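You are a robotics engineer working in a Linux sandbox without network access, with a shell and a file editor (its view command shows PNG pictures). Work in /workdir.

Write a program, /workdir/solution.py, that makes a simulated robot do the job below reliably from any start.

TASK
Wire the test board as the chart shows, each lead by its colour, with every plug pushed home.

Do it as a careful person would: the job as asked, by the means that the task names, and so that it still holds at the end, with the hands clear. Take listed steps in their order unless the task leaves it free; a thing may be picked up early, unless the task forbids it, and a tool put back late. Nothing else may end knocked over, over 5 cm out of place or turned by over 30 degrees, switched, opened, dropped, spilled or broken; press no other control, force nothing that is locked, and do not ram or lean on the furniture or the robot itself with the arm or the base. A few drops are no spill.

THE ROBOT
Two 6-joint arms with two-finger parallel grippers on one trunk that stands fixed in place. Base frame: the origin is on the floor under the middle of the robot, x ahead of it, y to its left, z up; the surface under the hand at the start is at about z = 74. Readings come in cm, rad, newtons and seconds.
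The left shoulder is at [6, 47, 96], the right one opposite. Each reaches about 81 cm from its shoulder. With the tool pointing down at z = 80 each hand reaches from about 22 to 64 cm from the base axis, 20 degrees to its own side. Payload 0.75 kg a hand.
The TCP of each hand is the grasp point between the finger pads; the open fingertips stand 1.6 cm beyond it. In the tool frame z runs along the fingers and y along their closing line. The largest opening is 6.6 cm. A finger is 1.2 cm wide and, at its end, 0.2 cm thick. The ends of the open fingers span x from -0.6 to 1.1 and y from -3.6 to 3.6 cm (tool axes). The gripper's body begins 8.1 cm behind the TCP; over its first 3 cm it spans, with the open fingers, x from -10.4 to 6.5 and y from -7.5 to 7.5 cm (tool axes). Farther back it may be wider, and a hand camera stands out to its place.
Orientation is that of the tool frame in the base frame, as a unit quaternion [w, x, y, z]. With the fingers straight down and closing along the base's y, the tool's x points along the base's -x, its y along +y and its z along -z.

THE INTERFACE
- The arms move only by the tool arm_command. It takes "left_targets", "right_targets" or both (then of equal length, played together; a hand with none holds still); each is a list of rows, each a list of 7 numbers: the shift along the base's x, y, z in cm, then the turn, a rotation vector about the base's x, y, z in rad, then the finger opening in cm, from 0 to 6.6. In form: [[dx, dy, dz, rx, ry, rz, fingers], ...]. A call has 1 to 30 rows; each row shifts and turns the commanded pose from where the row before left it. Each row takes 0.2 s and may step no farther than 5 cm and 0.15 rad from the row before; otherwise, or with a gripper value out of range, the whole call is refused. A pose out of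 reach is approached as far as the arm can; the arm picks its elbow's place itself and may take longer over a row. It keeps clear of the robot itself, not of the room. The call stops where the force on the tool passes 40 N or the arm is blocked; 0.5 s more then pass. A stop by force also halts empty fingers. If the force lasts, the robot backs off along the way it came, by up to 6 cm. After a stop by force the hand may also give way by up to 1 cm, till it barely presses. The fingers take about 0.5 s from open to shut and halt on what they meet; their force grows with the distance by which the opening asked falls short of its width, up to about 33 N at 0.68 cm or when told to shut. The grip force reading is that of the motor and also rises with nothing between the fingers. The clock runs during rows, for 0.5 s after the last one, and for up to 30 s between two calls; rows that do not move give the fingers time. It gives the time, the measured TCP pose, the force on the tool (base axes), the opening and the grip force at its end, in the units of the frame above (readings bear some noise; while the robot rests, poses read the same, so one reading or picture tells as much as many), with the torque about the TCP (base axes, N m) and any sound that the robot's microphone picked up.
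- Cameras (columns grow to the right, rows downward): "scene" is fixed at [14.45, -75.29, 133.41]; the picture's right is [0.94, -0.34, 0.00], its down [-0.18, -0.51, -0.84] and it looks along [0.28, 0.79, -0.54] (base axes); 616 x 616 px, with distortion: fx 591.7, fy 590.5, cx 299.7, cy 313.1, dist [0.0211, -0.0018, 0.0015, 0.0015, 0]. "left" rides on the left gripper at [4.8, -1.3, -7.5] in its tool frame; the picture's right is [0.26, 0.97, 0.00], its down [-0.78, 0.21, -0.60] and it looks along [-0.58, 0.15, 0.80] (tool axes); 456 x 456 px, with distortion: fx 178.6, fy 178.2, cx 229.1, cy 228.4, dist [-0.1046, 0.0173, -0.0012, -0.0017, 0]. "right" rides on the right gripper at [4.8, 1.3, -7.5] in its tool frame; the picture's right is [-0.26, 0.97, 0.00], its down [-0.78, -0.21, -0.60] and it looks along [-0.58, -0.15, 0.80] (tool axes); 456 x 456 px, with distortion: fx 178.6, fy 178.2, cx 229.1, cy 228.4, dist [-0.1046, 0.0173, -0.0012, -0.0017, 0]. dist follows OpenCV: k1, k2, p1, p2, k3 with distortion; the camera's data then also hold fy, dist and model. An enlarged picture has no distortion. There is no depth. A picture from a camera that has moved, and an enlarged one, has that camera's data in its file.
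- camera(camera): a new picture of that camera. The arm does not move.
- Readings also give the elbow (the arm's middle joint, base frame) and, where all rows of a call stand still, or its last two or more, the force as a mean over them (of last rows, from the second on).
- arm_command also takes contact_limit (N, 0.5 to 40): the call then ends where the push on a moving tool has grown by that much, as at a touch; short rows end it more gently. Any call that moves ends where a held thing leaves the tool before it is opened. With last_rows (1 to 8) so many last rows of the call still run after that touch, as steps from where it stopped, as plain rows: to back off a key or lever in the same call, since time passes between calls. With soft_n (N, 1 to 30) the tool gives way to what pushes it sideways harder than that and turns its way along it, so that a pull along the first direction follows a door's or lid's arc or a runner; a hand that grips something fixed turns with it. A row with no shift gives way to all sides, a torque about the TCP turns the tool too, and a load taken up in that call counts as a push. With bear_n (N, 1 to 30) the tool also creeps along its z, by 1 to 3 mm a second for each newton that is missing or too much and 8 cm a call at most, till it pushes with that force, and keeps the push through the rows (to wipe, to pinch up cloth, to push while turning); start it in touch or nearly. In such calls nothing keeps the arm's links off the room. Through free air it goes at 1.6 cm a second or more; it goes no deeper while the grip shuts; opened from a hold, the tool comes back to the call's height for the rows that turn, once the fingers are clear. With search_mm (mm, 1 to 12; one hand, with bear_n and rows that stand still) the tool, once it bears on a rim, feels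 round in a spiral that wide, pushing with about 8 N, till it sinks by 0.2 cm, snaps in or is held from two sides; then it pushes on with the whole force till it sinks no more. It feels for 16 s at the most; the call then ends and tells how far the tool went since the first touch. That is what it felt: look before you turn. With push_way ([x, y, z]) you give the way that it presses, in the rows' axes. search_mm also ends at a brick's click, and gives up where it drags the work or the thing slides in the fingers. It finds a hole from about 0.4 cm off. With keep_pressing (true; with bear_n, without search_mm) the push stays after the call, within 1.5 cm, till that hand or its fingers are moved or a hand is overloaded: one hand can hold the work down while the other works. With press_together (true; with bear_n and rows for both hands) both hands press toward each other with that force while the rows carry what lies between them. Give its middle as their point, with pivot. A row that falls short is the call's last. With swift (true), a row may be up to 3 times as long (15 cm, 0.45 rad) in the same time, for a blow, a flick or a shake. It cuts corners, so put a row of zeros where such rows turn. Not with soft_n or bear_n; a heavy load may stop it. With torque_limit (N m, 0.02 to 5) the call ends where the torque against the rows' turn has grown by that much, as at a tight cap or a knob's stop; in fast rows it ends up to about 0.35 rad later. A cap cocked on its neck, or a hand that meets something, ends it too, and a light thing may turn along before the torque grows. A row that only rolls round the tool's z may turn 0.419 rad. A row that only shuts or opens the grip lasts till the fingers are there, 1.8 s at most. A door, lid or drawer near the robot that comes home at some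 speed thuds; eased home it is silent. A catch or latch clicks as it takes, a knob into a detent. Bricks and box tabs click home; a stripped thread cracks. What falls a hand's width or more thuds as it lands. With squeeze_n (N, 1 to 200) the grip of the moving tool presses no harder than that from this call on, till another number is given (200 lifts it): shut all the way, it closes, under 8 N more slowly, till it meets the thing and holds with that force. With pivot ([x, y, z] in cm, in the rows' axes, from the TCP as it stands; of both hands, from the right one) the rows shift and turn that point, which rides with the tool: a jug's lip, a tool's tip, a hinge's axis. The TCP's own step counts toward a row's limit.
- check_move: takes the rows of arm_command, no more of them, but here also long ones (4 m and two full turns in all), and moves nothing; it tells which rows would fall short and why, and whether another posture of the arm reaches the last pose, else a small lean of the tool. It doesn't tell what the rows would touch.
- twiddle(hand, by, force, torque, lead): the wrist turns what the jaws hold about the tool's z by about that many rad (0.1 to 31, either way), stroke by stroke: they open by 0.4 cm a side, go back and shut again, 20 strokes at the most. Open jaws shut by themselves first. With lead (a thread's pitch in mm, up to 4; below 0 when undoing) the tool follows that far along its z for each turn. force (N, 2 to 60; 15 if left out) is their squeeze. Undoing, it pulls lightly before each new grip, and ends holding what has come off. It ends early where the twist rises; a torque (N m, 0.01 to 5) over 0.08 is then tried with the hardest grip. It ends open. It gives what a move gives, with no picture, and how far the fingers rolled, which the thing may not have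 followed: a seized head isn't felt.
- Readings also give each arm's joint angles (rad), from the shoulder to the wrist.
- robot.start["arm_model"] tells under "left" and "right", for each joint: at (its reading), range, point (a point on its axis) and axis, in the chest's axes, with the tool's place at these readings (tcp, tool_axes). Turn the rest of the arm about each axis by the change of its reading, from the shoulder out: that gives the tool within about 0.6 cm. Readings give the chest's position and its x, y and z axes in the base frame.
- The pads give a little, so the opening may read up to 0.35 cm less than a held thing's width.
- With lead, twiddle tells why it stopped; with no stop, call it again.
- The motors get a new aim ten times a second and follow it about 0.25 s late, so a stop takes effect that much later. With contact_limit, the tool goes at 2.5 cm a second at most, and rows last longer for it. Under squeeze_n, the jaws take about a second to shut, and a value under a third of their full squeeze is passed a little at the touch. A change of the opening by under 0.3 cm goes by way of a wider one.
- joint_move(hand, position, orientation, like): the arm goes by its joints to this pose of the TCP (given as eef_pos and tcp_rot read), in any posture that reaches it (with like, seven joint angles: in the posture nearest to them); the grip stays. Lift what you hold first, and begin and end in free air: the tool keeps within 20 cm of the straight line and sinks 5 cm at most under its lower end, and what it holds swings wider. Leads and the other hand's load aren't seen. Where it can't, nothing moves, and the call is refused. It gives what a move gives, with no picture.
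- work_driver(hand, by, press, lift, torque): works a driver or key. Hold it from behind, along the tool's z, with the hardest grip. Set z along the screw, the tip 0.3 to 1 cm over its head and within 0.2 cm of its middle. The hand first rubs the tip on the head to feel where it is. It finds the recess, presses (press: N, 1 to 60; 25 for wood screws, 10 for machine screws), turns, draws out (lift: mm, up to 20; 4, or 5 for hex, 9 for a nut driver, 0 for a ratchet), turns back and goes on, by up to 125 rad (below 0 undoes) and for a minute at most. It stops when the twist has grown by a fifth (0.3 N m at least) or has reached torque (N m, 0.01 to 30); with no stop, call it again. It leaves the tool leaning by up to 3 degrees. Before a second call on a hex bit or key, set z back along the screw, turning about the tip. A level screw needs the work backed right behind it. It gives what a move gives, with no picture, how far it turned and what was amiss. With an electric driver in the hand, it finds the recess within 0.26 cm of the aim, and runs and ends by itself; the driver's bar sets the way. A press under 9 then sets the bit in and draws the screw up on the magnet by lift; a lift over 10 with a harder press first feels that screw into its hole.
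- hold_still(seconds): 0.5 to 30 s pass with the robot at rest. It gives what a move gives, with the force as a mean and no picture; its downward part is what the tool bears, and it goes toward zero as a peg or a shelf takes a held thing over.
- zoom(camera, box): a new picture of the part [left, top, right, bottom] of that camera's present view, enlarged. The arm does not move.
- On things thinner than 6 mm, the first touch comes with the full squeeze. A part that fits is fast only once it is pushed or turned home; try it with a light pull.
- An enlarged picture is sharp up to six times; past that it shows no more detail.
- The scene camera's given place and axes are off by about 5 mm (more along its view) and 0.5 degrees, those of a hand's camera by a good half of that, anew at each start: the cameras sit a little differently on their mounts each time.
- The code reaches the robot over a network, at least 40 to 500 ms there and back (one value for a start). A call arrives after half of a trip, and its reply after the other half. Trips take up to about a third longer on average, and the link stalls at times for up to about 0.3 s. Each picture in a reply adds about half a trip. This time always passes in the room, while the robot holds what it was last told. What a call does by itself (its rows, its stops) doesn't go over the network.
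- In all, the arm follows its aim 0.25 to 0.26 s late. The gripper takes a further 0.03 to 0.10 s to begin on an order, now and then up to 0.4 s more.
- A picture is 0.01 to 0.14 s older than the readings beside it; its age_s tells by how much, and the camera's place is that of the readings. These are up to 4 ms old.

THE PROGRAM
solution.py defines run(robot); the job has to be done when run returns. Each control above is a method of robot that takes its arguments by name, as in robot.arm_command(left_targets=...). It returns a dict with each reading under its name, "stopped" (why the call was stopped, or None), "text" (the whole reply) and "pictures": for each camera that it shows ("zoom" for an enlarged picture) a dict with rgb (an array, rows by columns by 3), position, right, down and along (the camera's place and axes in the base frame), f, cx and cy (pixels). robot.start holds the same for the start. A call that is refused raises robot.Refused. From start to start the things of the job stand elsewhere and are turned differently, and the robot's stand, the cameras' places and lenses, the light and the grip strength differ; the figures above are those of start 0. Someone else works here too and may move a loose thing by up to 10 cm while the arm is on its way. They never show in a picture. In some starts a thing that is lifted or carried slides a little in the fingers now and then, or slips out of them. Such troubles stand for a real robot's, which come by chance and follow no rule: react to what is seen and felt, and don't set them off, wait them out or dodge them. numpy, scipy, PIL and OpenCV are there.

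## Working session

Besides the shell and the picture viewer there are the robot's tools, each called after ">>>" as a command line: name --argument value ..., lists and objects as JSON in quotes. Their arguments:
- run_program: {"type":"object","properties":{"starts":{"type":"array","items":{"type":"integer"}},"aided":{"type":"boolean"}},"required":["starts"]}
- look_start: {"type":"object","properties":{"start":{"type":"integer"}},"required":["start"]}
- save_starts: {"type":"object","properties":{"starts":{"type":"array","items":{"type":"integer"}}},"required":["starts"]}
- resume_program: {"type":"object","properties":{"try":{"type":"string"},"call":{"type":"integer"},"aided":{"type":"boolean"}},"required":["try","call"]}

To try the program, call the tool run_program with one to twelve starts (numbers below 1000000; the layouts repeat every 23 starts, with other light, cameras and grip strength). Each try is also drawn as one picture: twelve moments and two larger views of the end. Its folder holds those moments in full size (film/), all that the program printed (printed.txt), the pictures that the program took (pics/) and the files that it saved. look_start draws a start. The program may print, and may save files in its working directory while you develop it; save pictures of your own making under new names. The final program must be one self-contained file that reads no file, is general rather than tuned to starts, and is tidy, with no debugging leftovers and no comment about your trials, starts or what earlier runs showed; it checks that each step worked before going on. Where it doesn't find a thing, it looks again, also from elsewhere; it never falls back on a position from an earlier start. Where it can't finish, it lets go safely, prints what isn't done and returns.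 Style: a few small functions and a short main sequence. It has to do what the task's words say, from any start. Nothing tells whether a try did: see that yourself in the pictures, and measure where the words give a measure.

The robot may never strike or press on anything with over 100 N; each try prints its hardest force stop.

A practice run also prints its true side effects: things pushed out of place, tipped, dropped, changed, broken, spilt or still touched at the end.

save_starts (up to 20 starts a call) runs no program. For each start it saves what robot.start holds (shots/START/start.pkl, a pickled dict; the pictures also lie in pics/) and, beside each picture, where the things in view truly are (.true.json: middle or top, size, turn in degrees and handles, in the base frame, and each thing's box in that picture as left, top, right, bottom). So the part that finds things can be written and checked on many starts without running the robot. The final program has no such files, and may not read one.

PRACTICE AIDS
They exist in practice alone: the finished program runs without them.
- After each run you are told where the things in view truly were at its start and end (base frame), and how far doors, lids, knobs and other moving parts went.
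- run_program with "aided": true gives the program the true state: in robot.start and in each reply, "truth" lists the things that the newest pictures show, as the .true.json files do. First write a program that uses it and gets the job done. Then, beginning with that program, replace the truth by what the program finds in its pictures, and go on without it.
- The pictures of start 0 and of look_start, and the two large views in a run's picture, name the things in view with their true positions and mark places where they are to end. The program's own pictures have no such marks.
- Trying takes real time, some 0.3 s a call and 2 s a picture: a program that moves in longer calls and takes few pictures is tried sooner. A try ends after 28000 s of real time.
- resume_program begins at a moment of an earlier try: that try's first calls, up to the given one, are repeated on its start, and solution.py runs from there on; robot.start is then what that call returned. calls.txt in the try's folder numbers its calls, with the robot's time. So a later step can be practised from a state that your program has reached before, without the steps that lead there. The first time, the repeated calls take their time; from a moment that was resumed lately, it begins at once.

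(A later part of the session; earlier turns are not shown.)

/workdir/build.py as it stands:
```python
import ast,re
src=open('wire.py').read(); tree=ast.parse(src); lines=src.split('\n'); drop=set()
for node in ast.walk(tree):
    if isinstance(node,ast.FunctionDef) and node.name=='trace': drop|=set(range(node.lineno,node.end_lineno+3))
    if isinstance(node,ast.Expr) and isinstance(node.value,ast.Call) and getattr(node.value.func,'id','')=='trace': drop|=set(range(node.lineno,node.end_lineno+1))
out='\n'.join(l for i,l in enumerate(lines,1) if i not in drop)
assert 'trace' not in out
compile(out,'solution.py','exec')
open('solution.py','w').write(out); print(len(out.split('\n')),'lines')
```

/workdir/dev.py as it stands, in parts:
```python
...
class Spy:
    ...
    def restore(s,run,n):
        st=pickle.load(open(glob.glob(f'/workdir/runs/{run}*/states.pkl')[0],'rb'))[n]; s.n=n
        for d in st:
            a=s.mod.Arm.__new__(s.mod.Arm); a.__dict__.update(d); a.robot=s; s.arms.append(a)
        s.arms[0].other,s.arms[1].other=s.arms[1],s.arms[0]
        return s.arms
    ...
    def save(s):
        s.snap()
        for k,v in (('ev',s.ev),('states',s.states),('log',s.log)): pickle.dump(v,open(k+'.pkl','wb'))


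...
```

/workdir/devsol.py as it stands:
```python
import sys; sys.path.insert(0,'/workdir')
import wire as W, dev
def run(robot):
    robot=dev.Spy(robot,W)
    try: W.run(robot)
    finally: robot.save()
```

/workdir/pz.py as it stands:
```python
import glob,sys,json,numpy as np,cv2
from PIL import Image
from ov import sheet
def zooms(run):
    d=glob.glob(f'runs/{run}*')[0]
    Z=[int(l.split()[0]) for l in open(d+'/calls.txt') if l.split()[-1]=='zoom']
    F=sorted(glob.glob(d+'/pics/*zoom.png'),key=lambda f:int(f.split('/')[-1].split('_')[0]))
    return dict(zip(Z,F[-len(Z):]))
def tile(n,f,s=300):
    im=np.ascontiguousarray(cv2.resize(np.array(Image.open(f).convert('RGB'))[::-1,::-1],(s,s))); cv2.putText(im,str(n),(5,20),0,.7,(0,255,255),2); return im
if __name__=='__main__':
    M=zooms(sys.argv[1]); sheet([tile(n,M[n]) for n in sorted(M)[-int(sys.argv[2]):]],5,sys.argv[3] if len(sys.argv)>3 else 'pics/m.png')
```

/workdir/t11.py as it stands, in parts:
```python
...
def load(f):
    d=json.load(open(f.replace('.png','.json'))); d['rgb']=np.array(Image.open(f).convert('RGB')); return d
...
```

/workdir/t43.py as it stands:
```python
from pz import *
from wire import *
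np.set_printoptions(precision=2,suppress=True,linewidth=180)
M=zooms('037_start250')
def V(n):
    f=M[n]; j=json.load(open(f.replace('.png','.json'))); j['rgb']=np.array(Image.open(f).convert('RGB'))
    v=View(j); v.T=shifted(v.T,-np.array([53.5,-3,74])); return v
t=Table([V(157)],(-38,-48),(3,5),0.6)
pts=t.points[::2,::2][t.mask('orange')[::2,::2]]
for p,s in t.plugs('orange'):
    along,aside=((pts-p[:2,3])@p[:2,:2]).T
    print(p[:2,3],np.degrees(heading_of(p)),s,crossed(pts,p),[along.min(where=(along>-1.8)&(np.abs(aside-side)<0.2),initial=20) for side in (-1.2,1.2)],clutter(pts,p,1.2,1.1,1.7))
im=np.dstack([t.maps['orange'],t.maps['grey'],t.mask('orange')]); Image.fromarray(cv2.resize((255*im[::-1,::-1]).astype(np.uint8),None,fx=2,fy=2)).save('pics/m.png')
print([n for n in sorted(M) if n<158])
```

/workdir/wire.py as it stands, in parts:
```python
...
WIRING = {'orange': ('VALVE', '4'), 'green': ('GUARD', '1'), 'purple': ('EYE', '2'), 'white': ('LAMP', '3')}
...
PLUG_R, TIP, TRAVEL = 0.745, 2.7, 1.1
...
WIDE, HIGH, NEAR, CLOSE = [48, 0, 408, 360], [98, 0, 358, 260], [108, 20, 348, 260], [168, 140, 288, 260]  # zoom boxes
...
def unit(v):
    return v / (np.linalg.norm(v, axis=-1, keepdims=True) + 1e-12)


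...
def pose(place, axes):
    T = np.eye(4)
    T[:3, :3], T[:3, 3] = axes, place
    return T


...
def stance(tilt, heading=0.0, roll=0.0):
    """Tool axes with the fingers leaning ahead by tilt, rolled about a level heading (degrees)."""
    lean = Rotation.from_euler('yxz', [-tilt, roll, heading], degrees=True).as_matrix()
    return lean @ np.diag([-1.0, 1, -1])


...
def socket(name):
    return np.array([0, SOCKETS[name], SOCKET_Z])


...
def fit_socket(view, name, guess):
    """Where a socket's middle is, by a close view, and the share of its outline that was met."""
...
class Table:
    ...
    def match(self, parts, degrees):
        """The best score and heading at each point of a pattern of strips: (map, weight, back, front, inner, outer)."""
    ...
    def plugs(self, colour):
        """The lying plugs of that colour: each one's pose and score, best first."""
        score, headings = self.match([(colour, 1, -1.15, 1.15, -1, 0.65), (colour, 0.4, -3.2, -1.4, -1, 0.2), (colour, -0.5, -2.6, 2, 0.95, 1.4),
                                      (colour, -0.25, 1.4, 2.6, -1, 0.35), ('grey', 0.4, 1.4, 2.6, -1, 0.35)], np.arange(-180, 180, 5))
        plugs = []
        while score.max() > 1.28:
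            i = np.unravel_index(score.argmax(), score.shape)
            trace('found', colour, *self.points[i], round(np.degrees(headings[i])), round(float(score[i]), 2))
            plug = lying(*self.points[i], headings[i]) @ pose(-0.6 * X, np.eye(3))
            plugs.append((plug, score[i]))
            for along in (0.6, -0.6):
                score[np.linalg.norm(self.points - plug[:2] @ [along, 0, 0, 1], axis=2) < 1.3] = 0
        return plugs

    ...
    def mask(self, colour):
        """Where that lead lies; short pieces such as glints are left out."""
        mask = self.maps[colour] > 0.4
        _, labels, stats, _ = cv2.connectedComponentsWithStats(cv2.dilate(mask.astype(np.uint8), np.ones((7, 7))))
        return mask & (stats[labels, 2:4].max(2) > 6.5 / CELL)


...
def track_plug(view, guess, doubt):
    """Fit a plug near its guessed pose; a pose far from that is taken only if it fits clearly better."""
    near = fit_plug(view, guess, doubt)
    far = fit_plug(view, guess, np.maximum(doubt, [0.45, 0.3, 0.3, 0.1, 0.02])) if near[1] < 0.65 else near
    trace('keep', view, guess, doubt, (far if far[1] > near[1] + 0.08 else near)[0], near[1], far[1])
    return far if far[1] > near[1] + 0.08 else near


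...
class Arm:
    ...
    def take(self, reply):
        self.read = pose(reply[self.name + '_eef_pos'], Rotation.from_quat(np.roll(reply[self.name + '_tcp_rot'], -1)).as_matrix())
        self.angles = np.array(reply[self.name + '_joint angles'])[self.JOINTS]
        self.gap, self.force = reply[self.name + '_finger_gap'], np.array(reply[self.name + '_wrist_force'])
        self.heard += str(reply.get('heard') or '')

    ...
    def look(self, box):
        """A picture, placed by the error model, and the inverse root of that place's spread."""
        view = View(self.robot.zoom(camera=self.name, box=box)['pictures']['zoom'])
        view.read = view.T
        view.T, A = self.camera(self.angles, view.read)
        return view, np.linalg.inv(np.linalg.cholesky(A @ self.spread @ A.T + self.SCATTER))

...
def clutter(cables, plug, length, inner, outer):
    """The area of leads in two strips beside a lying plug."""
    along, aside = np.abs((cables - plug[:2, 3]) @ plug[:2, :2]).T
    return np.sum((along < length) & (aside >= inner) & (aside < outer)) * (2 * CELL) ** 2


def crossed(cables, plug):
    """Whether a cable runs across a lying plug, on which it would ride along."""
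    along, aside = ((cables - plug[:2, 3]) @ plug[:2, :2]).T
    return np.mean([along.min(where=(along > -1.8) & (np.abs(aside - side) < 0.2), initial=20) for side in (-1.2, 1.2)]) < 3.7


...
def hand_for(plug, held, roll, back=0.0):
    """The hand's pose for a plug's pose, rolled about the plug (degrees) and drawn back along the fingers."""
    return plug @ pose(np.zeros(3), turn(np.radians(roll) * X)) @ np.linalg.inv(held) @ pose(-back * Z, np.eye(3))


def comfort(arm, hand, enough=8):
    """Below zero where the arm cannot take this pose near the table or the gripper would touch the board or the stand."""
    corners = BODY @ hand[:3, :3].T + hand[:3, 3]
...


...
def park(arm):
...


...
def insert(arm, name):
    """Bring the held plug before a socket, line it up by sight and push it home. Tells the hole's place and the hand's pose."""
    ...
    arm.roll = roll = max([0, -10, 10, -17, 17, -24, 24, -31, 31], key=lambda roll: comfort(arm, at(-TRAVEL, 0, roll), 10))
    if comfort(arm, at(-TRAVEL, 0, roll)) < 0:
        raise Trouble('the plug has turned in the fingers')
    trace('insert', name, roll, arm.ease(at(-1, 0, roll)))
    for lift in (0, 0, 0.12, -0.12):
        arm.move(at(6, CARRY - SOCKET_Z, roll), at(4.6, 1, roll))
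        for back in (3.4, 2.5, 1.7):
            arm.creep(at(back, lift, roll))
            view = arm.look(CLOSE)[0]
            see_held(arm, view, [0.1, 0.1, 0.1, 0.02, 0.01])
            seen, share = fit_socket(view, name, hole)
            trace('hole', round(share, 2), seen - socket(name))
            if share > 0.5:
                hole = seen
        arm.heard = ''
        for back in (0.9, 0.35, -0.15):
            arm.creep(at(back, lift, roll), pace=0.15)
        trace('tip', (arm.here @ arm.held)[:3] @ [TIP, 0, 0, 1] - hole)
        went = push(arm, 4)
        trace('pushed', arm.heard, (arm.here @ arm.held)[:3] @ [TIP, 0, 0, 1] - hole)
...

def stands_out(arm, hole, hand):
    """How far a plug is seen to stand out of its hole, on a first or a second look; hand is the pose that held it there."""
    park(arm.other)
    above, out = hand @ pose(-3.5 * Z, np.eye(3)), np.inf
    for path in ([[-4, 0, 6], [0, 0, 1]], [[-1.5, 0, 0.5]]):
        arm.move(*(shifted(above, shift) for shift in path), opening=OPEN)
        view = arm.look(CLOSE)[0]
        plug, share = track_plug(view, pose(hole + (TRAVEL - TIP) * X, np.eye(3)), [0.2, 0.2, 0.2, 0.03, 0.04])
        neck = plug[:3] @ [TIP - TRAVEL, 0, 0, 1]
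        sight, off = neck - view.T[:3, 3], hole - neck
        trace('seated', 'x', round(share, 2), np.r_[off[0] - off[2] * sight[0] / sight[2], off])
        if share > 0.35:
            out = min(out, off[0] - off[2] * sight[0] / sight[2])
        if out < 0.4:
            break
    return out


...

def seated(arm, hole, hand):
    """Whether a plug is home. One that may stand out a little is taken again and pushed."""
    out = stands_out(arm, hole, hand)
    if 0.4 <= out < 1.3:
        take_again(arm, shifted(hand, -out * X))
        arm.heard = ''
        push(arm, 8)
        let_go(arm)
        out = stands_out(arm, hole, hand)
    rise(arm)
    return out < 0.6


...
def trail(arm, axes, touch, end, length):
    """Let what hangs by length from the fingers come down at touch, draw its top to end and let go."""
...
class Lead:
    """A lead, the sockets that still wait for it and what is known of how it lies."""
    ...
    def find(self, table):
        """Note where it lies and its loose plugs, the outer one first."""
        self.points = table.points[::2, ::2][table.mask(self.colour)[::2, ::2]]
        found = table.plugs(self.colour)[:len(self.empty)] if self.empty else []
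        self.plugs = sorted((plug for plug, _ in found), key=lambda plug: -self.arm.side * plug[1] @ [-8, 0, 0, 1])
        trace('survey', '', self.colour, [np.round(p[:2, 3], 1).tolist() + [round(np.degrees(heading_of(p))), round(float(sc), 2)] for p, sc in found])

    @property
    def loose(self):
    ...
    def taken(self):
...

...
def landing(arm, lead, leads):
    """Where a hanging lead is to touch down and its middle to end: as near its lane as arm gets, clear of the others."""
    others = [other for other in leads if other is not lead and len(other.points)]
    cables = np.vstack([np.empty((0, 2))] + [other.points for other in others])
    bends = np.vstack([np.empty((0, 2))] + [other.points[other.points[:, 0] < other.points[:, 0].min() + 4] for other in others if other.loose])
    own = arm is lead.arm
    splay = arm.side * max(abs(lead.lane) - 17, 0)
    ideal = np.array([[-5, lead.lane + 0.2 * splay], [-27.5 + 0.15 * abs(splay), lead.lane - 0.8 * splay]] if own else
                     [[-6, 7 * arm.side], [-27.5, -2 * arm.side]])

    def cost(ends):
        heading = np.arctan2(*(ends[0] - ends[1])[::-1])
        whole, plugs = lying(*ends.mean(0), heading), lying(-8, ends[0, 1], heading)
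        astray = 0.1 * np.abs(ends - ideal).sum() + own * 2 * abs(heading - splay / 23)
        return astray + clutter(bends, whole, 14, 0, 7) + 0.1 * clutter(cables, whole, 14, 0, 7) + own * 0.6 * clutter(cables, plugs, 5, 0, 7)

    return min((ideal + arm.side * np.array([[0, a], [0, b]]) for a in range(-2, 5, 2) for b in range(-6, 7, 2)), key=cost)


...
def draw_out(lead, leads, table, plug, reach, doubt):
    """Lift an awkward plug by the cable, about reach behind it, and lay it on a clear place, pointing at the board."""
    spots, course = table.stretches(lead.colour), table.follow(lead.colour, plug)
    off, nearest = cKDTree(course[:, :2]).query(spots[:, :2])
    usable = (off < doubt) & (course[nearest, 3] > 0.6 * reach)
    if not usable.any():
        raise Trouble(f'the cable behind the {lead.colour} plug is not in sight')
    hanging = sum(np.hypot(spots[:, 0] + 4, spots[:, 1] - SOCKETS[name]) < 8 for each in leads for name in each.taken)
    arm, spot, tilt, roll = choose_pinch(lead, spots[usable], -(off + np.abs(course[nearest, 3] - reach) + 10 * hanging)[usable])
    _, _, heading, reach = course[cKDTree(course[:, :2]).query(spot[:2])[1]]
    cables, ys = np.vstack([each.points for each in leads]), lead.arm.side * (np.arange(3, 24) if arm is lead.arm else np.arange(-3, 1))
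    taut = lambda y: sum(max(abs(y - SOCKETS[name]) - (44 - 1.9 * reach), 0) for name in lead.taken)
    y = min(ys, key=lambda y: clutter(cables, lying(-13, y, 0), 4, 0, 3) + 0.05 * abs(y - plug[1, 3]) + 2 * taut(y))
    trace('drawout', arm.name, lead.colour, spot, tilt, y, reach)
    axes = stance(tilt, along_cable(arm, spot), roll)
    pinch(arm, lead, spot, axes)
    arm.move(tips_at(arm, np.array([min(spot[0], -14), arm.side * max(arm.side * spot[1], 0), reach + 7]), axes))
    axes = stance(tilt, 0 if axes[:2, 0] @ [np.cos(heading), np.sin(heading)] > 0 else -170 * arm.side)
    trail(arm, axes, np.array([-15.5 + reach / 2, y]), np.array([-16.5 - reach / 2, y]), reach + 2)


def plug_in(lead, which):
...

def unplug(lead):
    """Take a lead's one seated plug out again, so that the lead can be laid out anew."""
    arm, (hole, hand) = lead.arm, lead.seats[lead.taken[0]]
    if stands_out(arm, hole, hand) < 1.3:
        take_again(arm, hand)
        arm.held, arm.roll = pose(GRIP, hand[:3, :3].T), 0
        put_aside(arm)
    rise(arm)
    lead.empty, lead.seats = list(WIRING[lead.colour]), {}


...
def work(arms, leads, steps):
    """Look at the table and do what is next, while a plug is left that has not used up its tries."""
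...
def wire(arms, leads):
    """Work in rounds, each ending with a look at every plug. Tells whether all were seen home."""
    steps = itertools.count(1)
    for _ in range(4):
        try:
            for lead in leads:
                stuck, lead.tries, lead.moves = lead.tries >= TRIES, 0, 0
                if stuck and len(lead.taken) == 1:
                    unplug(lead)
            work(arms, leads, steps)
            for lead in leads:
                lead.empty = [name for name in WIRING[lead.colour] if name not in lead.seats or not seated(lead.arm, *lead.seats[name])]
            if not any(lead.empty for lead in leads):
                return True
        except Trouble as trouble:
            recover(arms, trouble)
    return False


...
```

View /workdir/pics/m.png

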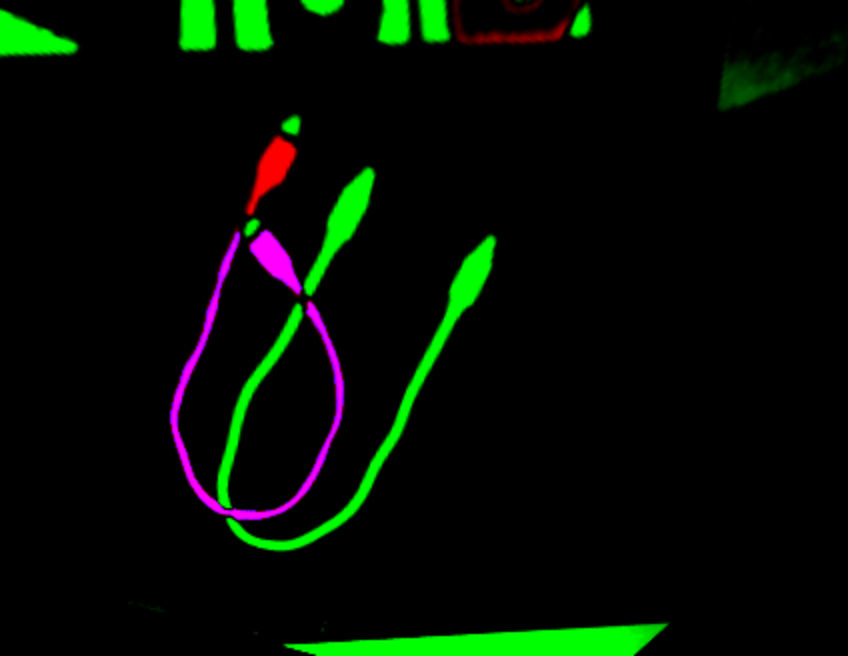

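```bash
cd /workdir && python - <<'EOF'
s=open('wire.py').read()
def rep(a,b):
    global s
    assert s.count(a)==1,(s.count(a),a)
    s=s.replace(a,b)
rep('''def stands_out(arm, hole, hand):
    """How far a plug is seen to stand out of its hole, on a first or a second look; hand is the pose that held it there."""''',
'''def stands_out(arm, name, hole, hand):
    """How far a plug is seen to stand out of a socket, on a first or a second look; hand is the pose that held it there."""''')
rep('''        view = arm.look(CLOSE)[0]
        plug, share = track_plug(view, pose(hole + (TRAVEL - TIP) * X''','''        view = arm.look(CLOSE)[0]
        if fit_socket(view, name, hole)[1] > 0.65:  # the hole is open
            return np.inf
        plug, share = track_plug(view, pose(hole + (TRAVEL - TIP) * X''')
rep('''        if share > 0.35:
            out = min(''','''        if share > 0.45:
            out = min(''')
rep('''def seated(arm, hole, hand):''','''def seated(arm, name, hole, hand):''')
rep('''    out = stands_out(arm, hole, hand)
    if 0.4''','''    out = stands_out(arm, name, hole, hand)
    if 0.4''')
rep('''        out = stands_out(arm, hole, hand)
    rise''','''        out = stands_out(arm, name, hole, hand)
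    rise''')
rep('''        self.points = table.points[::2, ::2][table.mask(self.colour)[::2, ::2]]
        found = table.plugs(self.colour)[:len(self.empty)] if self.empty else []
        self.plugs = sorted((plug for plug, _ in found), key=lambda plug: -self.arm.side * plug[1] @ [-8, 0, 0, 1])
''','''        found = table.plugs(self.colour)[:len(self.empty)] if self.empty else []
        self.plugs = sorted((plug for plug, _ in found), key=lambda plug: -self.arm.side * plug[1] @ [-8, 0, 0, 1])
        axes = [plug[:2] @ [along, 0, 0, 1] for plug in self.plugs for along in np.arange(-3.5, 1, 0.25)]
        self.points = np.vstack([table.points[::2, ::2][table.mask(self.colour)[::2, ::2]], *axes])
''')
rep('''    trail(arm, axes, np.array([-15.5 + reach / 2, y]), np.array([-16.5 - reach / 2, y]), reach + 2)
''','''    trail(arm, axes, np.array([-15.5 + reach / 2, y]), np.array([-16.5 - reach / 2, y]), reach + 2)
    check(lead)
''')
rep('''def unplug(lead):
    """Take a lead's one seated plug out again, so that the lead can be laid out anew."""
    arm, (hole, hand) = lead.arm, lead.seats[lead.taken[0]]
    if stands_out(arm, hole, hand) < 1.3:
''','''def check(lead):
    """Look at each socket that a lead was plugged into; one whose plug is not home counts as empty again."""
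    home = [name for name, seat in lead.seats.items() if seated(lead.arm, name, *seat)]
    lead.empty = [name for name in WIRING[lead.colour] if name not in home]


def unplug(lead):
    """Take a lead's one seated plug out again, so that the lead can be laid out anew."""
    arm, name = lead.arm, lead.taken[0]
    hole, hand = lead.seats[name]
    if stands_out(arm, name, hole, hand) < 1.3:
''')
rep('''                lead.empty = [name for name in WIRING[lead.colour] if name not in lead.seats or not seated(lead.arm, *lead.seats[name])]
''','''                check(lead)
''')
# wrap long lines
rep('''        score, headings = self.match([(colour, 1, -1.15, 1.15, -1, 0.65), (colour, 0.4, -3.2, -1.4, -1, 0.2), (colour, -0.5, -2.6, 2, 0.95, 1.4),
                                      (colour, -0.25, 1.4, 2.6, -1, 0.35), ('grey', 0.4, 1.4, 2.6, -1, 0.35)], np.arange(-180, 180, 5))
''','''        body = [(colour, 1, -1.15, 1.15, -1, 0.65), (colour, 0.4, -3.2, -1.4, -1, 0.2), (colour, -0.5, -2.6, 2, 0.95, 1.4)]
        pin = [(colour, -0.25, 1.4, 2.6, -1, 0.35), ('grey', 0.4, 1.4, 2.6, -1, 0.35)]
        score, headings = self.match(body + pin, np.arange(-180, 180, 5))
''')
rep('''    bends = np.vstack([np.empty((0, 2))] + [other.points[other.points[:, 0] < other.points[:, 0].min() + 4] for other in others if other.loose])
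''','''    loose = [other.points for other in others if other.loose]
    bends = np.vstack([np.empty((0, 2))] + [points[points[:, 0] < points[:, 0].min() + 4] for points in loose])
''')
rep('''        astray = 0.1 * np.abs(ends - ideal).sum() + own * 2 * abs(heading - splay / 23)
        return astray + clutter(bends, whole, 14, 0, 7) + 0.1 * clutter(cables, whole, 14, 0, 7) + own * 0.6 * clutter(cables, plugs, 5, 0, 7)
''','''        astray = 0.1 * np.abs(ends - ideal).sum() + own * 2 * abs(heading - splay / 23)
        covered = clutter(bends, whole, 14, 0, 7) + 0.1 * clutter(cables, whole, 14, 0, 7)
        return astray + covered + own * 0.6 * clutter(cables, plugs, 5, 0, 7)
''')
open('wire.py','w').write(s)
EOF
cat >> t43.py <<'EOF'
axes=[p[:2]@[a,0,0,1] for p,_ in t.plugs('orange') for a in np.arange(-3.5,1,0.25)]
pts=np.vstack([pts,*axes])
print([crossed(pts,p) for p,_ in t.plugs('orange')])
v=V(793); 
px=np.array([v.rgb.shape[1]*(1-151/300),v.rgb.shape[0]*(1-190/300)])
ray=v.T[:3,:3]@np.r_[(px-v.centre)/v.f,1]
for d in (12,13,14): print(d,fit_socket(v,'VALVE',v.T[:3,3]+unit(ray)*d+[0,0.1,0.1])[1])
print(np.linalg.norm(v.T[:3,3]-socket('VALVE')))
EOF
python t43.py | tail -5; python - <<'EOF'
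import pickle,numpy as np
R=pickle.load(open('/workdir/seatviews.pkl','rb'))
print(np.percentile([np.linalg.norm(r[3].T[:3,3]-r[4][:3,3]-[1.6,0,0]) for r in R],[0,50,100]))
print(sorted(round(r[-1],2) for r in R)[:12])
EOF
```

```text
[np.False_, np.True_]
12 0.09375
13 0.15625
14 0.3229166666666667
16.25941265851876
[14.46758653 15.60106733 17.04066173]
[np.float64(0.18), np.float64(0.18), np.float64(0.32), np.float64(0.34), np.float64(0.53), np.float64(0.54), np.float64(0.56), np.float64(0.57), np.float64(0.57), np.float64(0.59), np.float64(0.59), np.float64(0.6)]
```

```bash
cd /workdir && sed -i 's/for d in (12,13,14)/for d in (14.5,15,15.6,16.2,17)/' t43.py && python t43.py | tail -6
```

```text
14.5 0.6666666666666666
15 0.78125
15.6 0.8020833333333334
16.2 0.8020833333333334
17 0.75
16.25941265851876
```

```bash
cd /workdir && python - <<'EOF'
s=open('wire.py').read()
def rep(a,b):
    global s
    assert s.count(a)==1,(s.count(a),a)
    s=s.replace(a,b)
rep("[1] > 0.65:  # the hole is open","[1] > 0.6:  # the hole is open")
rep('''reach + 2)
    check(lead)
''','''reach + 2)
    if lead.taken:  # the pull may have loosened its other plug
        park(arm)
        check(lead)
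''')
open('wire.py','w').write(s)
EOF
python build.py && python -c "import solution" && awk 'length>140{print FILENAME": "FNR": "length}' solution.py; grep -n "trace\|print(" solution.py; python -m pyflakes solution.py 2>&1 | head; cp wire.py wire_v11.py; cp solution.py solution_v11.py; wc -l solution.py
```

```text
1144 lines
816:    print(trouble)
1143:    print('All plugs are home.' if done else f'Not done: {missing or "the last look at the plugs"}.')
python3.13: No module named pyflakes
1143 solution.py
```

```bash
cd /workdir && sed 's/, \*axes\])/])/' wire.py > wire_t.py && diff wire.py wire_t.py; sed 's/import wire as W/import wire_t as W/' devsol.py > solution.py; cat solution.py
```

```text
957c957
<         self.points = np.vstack([table.points[::2, ::2][table.mask(self.colour)[::2, ::2]], *axes])
---
>         self.points = np.vstack([table.points[::2, ::2][table.mask(self.colour)[::2, ::2]]])
import sys; sys.path.insert(0,'/workdir')
import wire_t as W, dev
def run(robot):
    robot=dev.Spy(robot,W)
    try: W.run(robot)
    finally: robot.save()
```

>>> run_program --starts '[250]'

```text
start 250: the program ran to its end; ended at 970 s after 580 calls; force stops 0; side effects: none; picture: runs/038_start250/film.png
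truly, at the start (base frame, cm): green lead middle [33.2, -6.9, 74.3]; green plug middle [46.4, -7.6, 74.7], turned -112.0 degrees; green plug middle [43.1, -15.5, 74.7], turned -112.0 degrees; purple lead middle [31.2, 14.2, 74.4]; purple plug middle [42.3, 21.8, 74.7], turned -73.0 degrees; purple plug middle [43.7, 14.9, 74.7], turned -67.0 degrees; white lead middle [30.5, -19.9, 74.3]; white plug middle [43.4, -22.6, 74.7], turned -121.0 degrees; white plug middle [39.0, -30.0, 74.7], turned -121.0 degrees; orange lead middle [33.4, 4.9, 74.5]; orange plug middle [45.6, 9.0, 74.7], turned -93.0 degrees; orange plug middle [46.2, 0.5, 74.7], turned -88.0 degrees
truly, at the end (base frame, cm): green lead middle [39.7, 10.0, 76.3]; green plug middle [51.8, 15.5, 78.6], turned -91.0 degrees; green plug middle [51.9, 4.5, 78.5], turned -90.0 degrees; purple lead middle [41.3, 13.5, 77.0]; purple plug middle [51.9, 27.0, 78.5], turned -90.0 degrees; purple plug middle [51.8, -0.3, 78.5], turned -94.0 degrees; white lead middle [41.4, -19.3, 76.7]; white plug middle [51.8, -5.5, 78.4], turned -90.0 degrees; white plug middle [51.9, -33.0, 78.5], turned -90.0 degrees; orange lead middle [39.9, -15.0, 76.1]; orange plug middle [51.8, -10.5, 78.5], turned -91.0 degrees; orange plug middle [51.8, -21.5, 78.6], turned -90.0 degrees
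the green cable is not seen where it lay
All plugs are home.
```

```bash
cd /workdir && cat res.py; cat dev.py | head -70; sed -n 205,216p runs/037_start250/calls.txt; ls *.py | tr '\n' ' '
```

```text
import sys; sys.path.insert(0,'/workdir')
import wire as W, dev, itertools
def go(robot,run,n,empty,moves=0,only=None,steps=8):
    robot=dev.Spy(robot,W); arms=tuple(robot.restore(run,n))
    try:
        leads=[W.Lead(c,arms) for c in W.WIRING]
        for l in leads:
            l.empty=list(empty.get(l.colour,[])); l.moves=moves
            if l.empty: l.handled=0.5
        mis=0
        for step in range(1,steps+1):
            if not any(l.empty for l in leads): break
            try: W.advance(leads,W.survey(arms,mis),step); mis=0
            except W.Trouble as t: mis+=1; W.recover(arms,t)
        W.survey(arms,0)
    finally: robot.save()
import pickle, numpy as np, cv2, time, glob, copy
np.set_printoptions(precision=2, suppress=True, linewidth=200)
SKIP=('left','right','chest','t:','stops so far')
class Spy:
    def __init__(s, robot, mod):
        s.r=robot; s.start=robot.start; s.Refused=robot.Refused; s.n=0; s.t0=time.time(); s.truth=robot.start.get('truth'); s.t=0
        s.f=open('notes.txt','w',buffering=1); s.ev=[]; mod.trace=s.trace; s.mod=mod; s.arms=[]; s.states={}; s.log=[]
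        pickle.dump(robot.start,open('start.pkl','wb'))
        init=mod.Arm.__init__
        def new(a,*k): init(a,*k); s.arms.append(a)
        mod.Arm.__init__=new
    def snap(s):
        s.states[s.n]=[{k:copy.deepcopy(v) for k,v in a.__dict__.items() if k not in('robot','reply','other')} for a in s.arms]
    def restore(s,run,n):
        st=pickle.load(open(glob.glob(f'/workdir/runs/{run}*/states.pkl')[0],'rb'))[n]; s.n=n
        for d in st:
            a=s.mod.Arm.__new__(s.mod.Arm); a.__dict__.update(d); a.robot=s; s.arms.append(a)
        s.arms[0].other,s.arms[1].other=s.arms[1],s.arms[0]
        return s.arms
    def __getattr__(s,name):
        def call(**kw):
            s.snap()
            r=getattr(s.r,name)(**kw); s.n+=1
            if name=='check_move' and 'every' not in r['text']: s.note('check',r['text'][:150])
            s.t=r.get('t',s.t)
            if r.get('truth'): s.truth=r['truth']
            s.last=r
            s.log.append((s.n,name,kw,{k:v for k,v in r.items() if k!='pictures'}))
            extra=[l for l in r['text'].split('\n') if not l.startswith(SKIP) and 'times; it has' not in l and l!=r.get('stopped')]
            if name=='arm_command':
                h='left' if 'left_targets' in kw else 'right'
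                opts={k:np.round(v,2) for k,v in kw.items() if 'targets' not in k}
                if opts or extra or r['stopped']: s.note('  call',s.n,h,opts,'F',r[h+'_wrist_force'],'gap',r[h+'_finger_gap'],r['stopped'],extra)
            return r
        return call
    def note(s,*a): print(f'[{s.n}|{s.t:.0f}|{time.time()-s.t0:.0f}]',*a,file=s.f)
    def trace(s,kind,*a):
        if kind in('board','plugfit','keep'):
            s.ev.append((kind,s.n,a)); return
        if kind=='survey': s.colour=a[1]
        if kind=='state': s.colour=a[0]
        if kind in('layout','drawout'): s.colour=a[1]
        if kind in('survey','lying','held','pushed','tip','hanging'): a=a+('T',s.plugs(getattr(s,'colour','zz')))
        if kind=='found': return
        s.note(kind,*[(np.r_[v[:3],np.degrees(v[3:])] if isinstance(v,np.ndarray) and v.shape==(6,) else v) for v in a])
    def plugs(s,c): return [(*np.round(np.array(t['centre'])-s.arms[0].errors[6:9],1).tolist(),int(t['yaw']+90),t['tilt']) for t in s.truth or [] if c+' plug' in t['name']]
    def save(s):
        s.snap()
        for k,v in (('ev',s.ev),('states',s.states),('log',s.log)): pickle.dump(v,open(k+'.pkl','wb'))


def inject(spy,W,plugs=4,cables=1,p=0.05,q=0.04):
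    """Practice only: drop what is held at random moments."""
    rng=np.random.default_rng(int(abs(sum(spy.start['left_eef_pos'])+sum(spy.start['right_eef_pos']))*1000)+int(spy.start['pictures']['scene']['rgb'].sum()))
    play=W.Arm.play; left={'plug':plugs,'cable':cables}
    def new(a,aims,opening=None):
        play(a,aims,opening)
        kind='plug' if a.held is not None else 'cable' if a.opening==0 and 0.1<a.gap<0.5 else None
        if kind and left[kind] and 'snap' not in (a.heard if kind=='plug' and (a.here@a.held)[0,3]>-2.2 else '') and rng.random()<(p if kind=='plug' else q):
            left[kind]-=1; spy.note('DROP',kind,np.round((a.here@a.held if kind=='plug' else a.here)[:3,3],1))
            a.send([[0]*6+[g] for g in (2.2,2.2,2.2,2.2,2.2,0,0,0)])
            play(a,[])
    W.Arm.play=new
205 328.6 s arm_command
206 329.8 s arm_command
207 331.7 s arm_command
208 334.2 s arm_command
209 335.6 s arm_command
210 337.1 s arm_command
211 339.9 s arm_command
212 340.0 s zoom
213 341.7 s arm_command
214 343.8 s arm_command
215 343.9 s zoom
216 351.0 s arm_command
build.py cov.py dev.py devsol.py faultsol.py geo.py gm.py gm2.py kin0.py last.py lay.py lib0.py mont.py mv.py off.py oor.py ov.py plug0.py pz.py reach2.py res.py rp.py sh.py solution.py solution_v10.py solution_v11.py solution_v4.py solution_v9.py sv.py t1.py t10.py t11.py t12.py t13.py t14.py t15.py t16.py t17.py t18.py t19.py t2.py t20.py t21.py t22.py t23.py t24.py t25.py t26.py t27.py t28.py t29.py t3.py t30.py t31.py t32.py t33.py t34.py t35.py t4.py t40.py t41.py t42.py t43.py t5.py t6.py t7.py t8.py t9.py t_ortho.py t_sock.py tp.py vis0.py wire.py wire_t.py wire_v0.py wire_v1.py wire_v10.py wire_v11.py wire_v2.py wire_v3.py wire_v4.py wire_v5.py wire_v6.py wire_v7.py wire_v8.py wire_v9.py 
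```

```bash
cd /workdir && cat > solution.py <<'EOF'
import sys; sys.path.insert(0,'/workdir')
import wire as W, dev, numpy as np
def run(robot):
    robot=dev.Spy(robot,W); arms=tuple(robot.restore('038_start250',34))
    try:
        for a in arms: a.take(robot.start); a.aim=a.read; a.parked=False; a.opening=W.OPEN
        lead=W.Lead('orange',arms); lead.empty=['4']; hole=W.socket('VALVE'); held=W.pose(W.GRIP,W.stance(30).T)
        at=lambda roll: W.hand_for(W.pose(hole+[W.TRAVEL-W.TIP,0,0],np.eye(3)),held,roll)
        lead.seats['VALVE']=hole,at(max([0,-10,10,-17,17,-24,24,-31,31],key=lambda r:W.comfort(lead.arm,at(r),10)))
        others=[W.Lead(c,arms) for c in ('green','purple','white')]
        leads=[lead]+others
        for o in others: o.tries=99; o.in_lane=lambda:True
        import itertools
        W.work(arms,leads,itertools.count(1)); W.check(lead); print(lead.empty)
    finally: robot.save()
EOF
```

```text
(no output)
```

>>> resume_program --try "037_start250" --call 211

```text
start 250: the program ran to its end; ended at 602 s after 145 calls; force stops 0; side effects: none; picture: runs/039_start250/film.png
truly, at the start (base frame, cm): green lead middle [33.2, -6.9, 74.3]; green plug middle [46.4, -7.6, 74.7], turned -112.0 degrees; green plug middle [43.1, -15.5, 74.7], turned -112.0 degrees; purple lead middle [31.2, 14.2, 74.4]; purple plug middle [42.3, 21.8, 74.7], turned -73.0 degrees; purple plug middle [43.7, 14.9, 74.7], turned -67.0 degrees; white lead middle [30.5, -19.9, 74.3]; white plug middle [43.4, -22.6, 74.7], turned -121.0 degrees; white plug middle [39.0, -30.0, 74.7], turned -121.0 degrees; orange lead middle [33.4, 4.9, 74.5]; orange plug middle [45.6, 9.0, 74.7], turned -93.0 degrees; orange plug middle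 [46.2, 0.5, 74.7], turned -88.0 degrees
truly, at the end (base frame, cm): green lead middle [33.0, 6.5, 74.5]; green plug middle [41.8, 3.9, 74.7], turned -126.0 degrees; green plug middle [45.5, 12.0, 74.8], turned -53.0 degrees; purple lead middle [34.0, 21.6, 74.3]; purple plug middle [44.6, 29.8, 74.7], turned -74.0 degrees; purple plug middle [47.4, 19.7, 74.7], turned -77.0 degrees; white lead middle [30.0, -20.5, 74.3]; white plug middle [43.1, -22.7, 74.7], turned -118.0 degrees; white plug middle [38.9, -30.0, 74.7], turned -115.0 degrees; orange lead middle [42.5, -12.8, 77.3]; orange plug middle [51.9, -21.5, 78.6], turned -90.0 degrees; orange plug middle [51.8, -10.5, 78.6], turned -90.0 degrees; wiring chart middle [75.8, 1.7, 90.3], turned -97.0 degrees
no loose orange plug is in sight
no loose orange plug is in sight
[]
```

```bash
cd /workdir && grep -E "state|seated|drawout|layout|TROUBLE|chosen|pushed" runs/039_start250/notes.txt | cut -c1-150; cp solution_v11.py solution.py
```

```text
[40|347|14] state orange 0 False []
[40|347|14] TROUBLE no loose orange plug is in sight
[45|358|29] state orange 0 False []
[45|358|29] TROUBLE no loose orange plug is in sight
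[50|368|44] state orange 0 False []
[51|368|48] drawout right orange [-11.75 -10.62  -1.44] 0 -3 11.5
[77|422|115] state orange 0 True []
[79|430|122] layout right orange [-10.75  -7.75   1.44] 0 0 -9.0 -9.0
[101|472|186] state orange 1 False []
[101|472|186] chosen [-19.9  -17.53] VALVE
[133|524|267] pushed snap [ 1.17 -0.06  0.04] T []
[141|537|285] state orange 0 False []
[141|537|285] chosen [-13.95  -6.1 ] 4
[170|587|361] pushed snap [ 0.91 -0.01  0.1 ] T []
[175|594|372] seated x 0.61 [ 0.15 -0.13 -0.01  0.26]
[178|600|378] seated x 0.74 [ 0.26  0.09 -0.02  0.17]
```

```bash
cd /workdir && cmp solution.py solution_v11.py && head -12 solution.py
```

```text
"""Wire the test board as its chart shows.

Each arm first learns its own errors from pictures of the board. The leads are then laid out before their sockets,
and each plug is taken by its body, lined up by sight and pushed in until it snaps. A last look checks every plug.
Lengths are in cm. The board's frame has its origin on the table under the middle of the sockets' faces.
"""
import contextlib
import copy
import itertools

import cv2
import numpy as np
```

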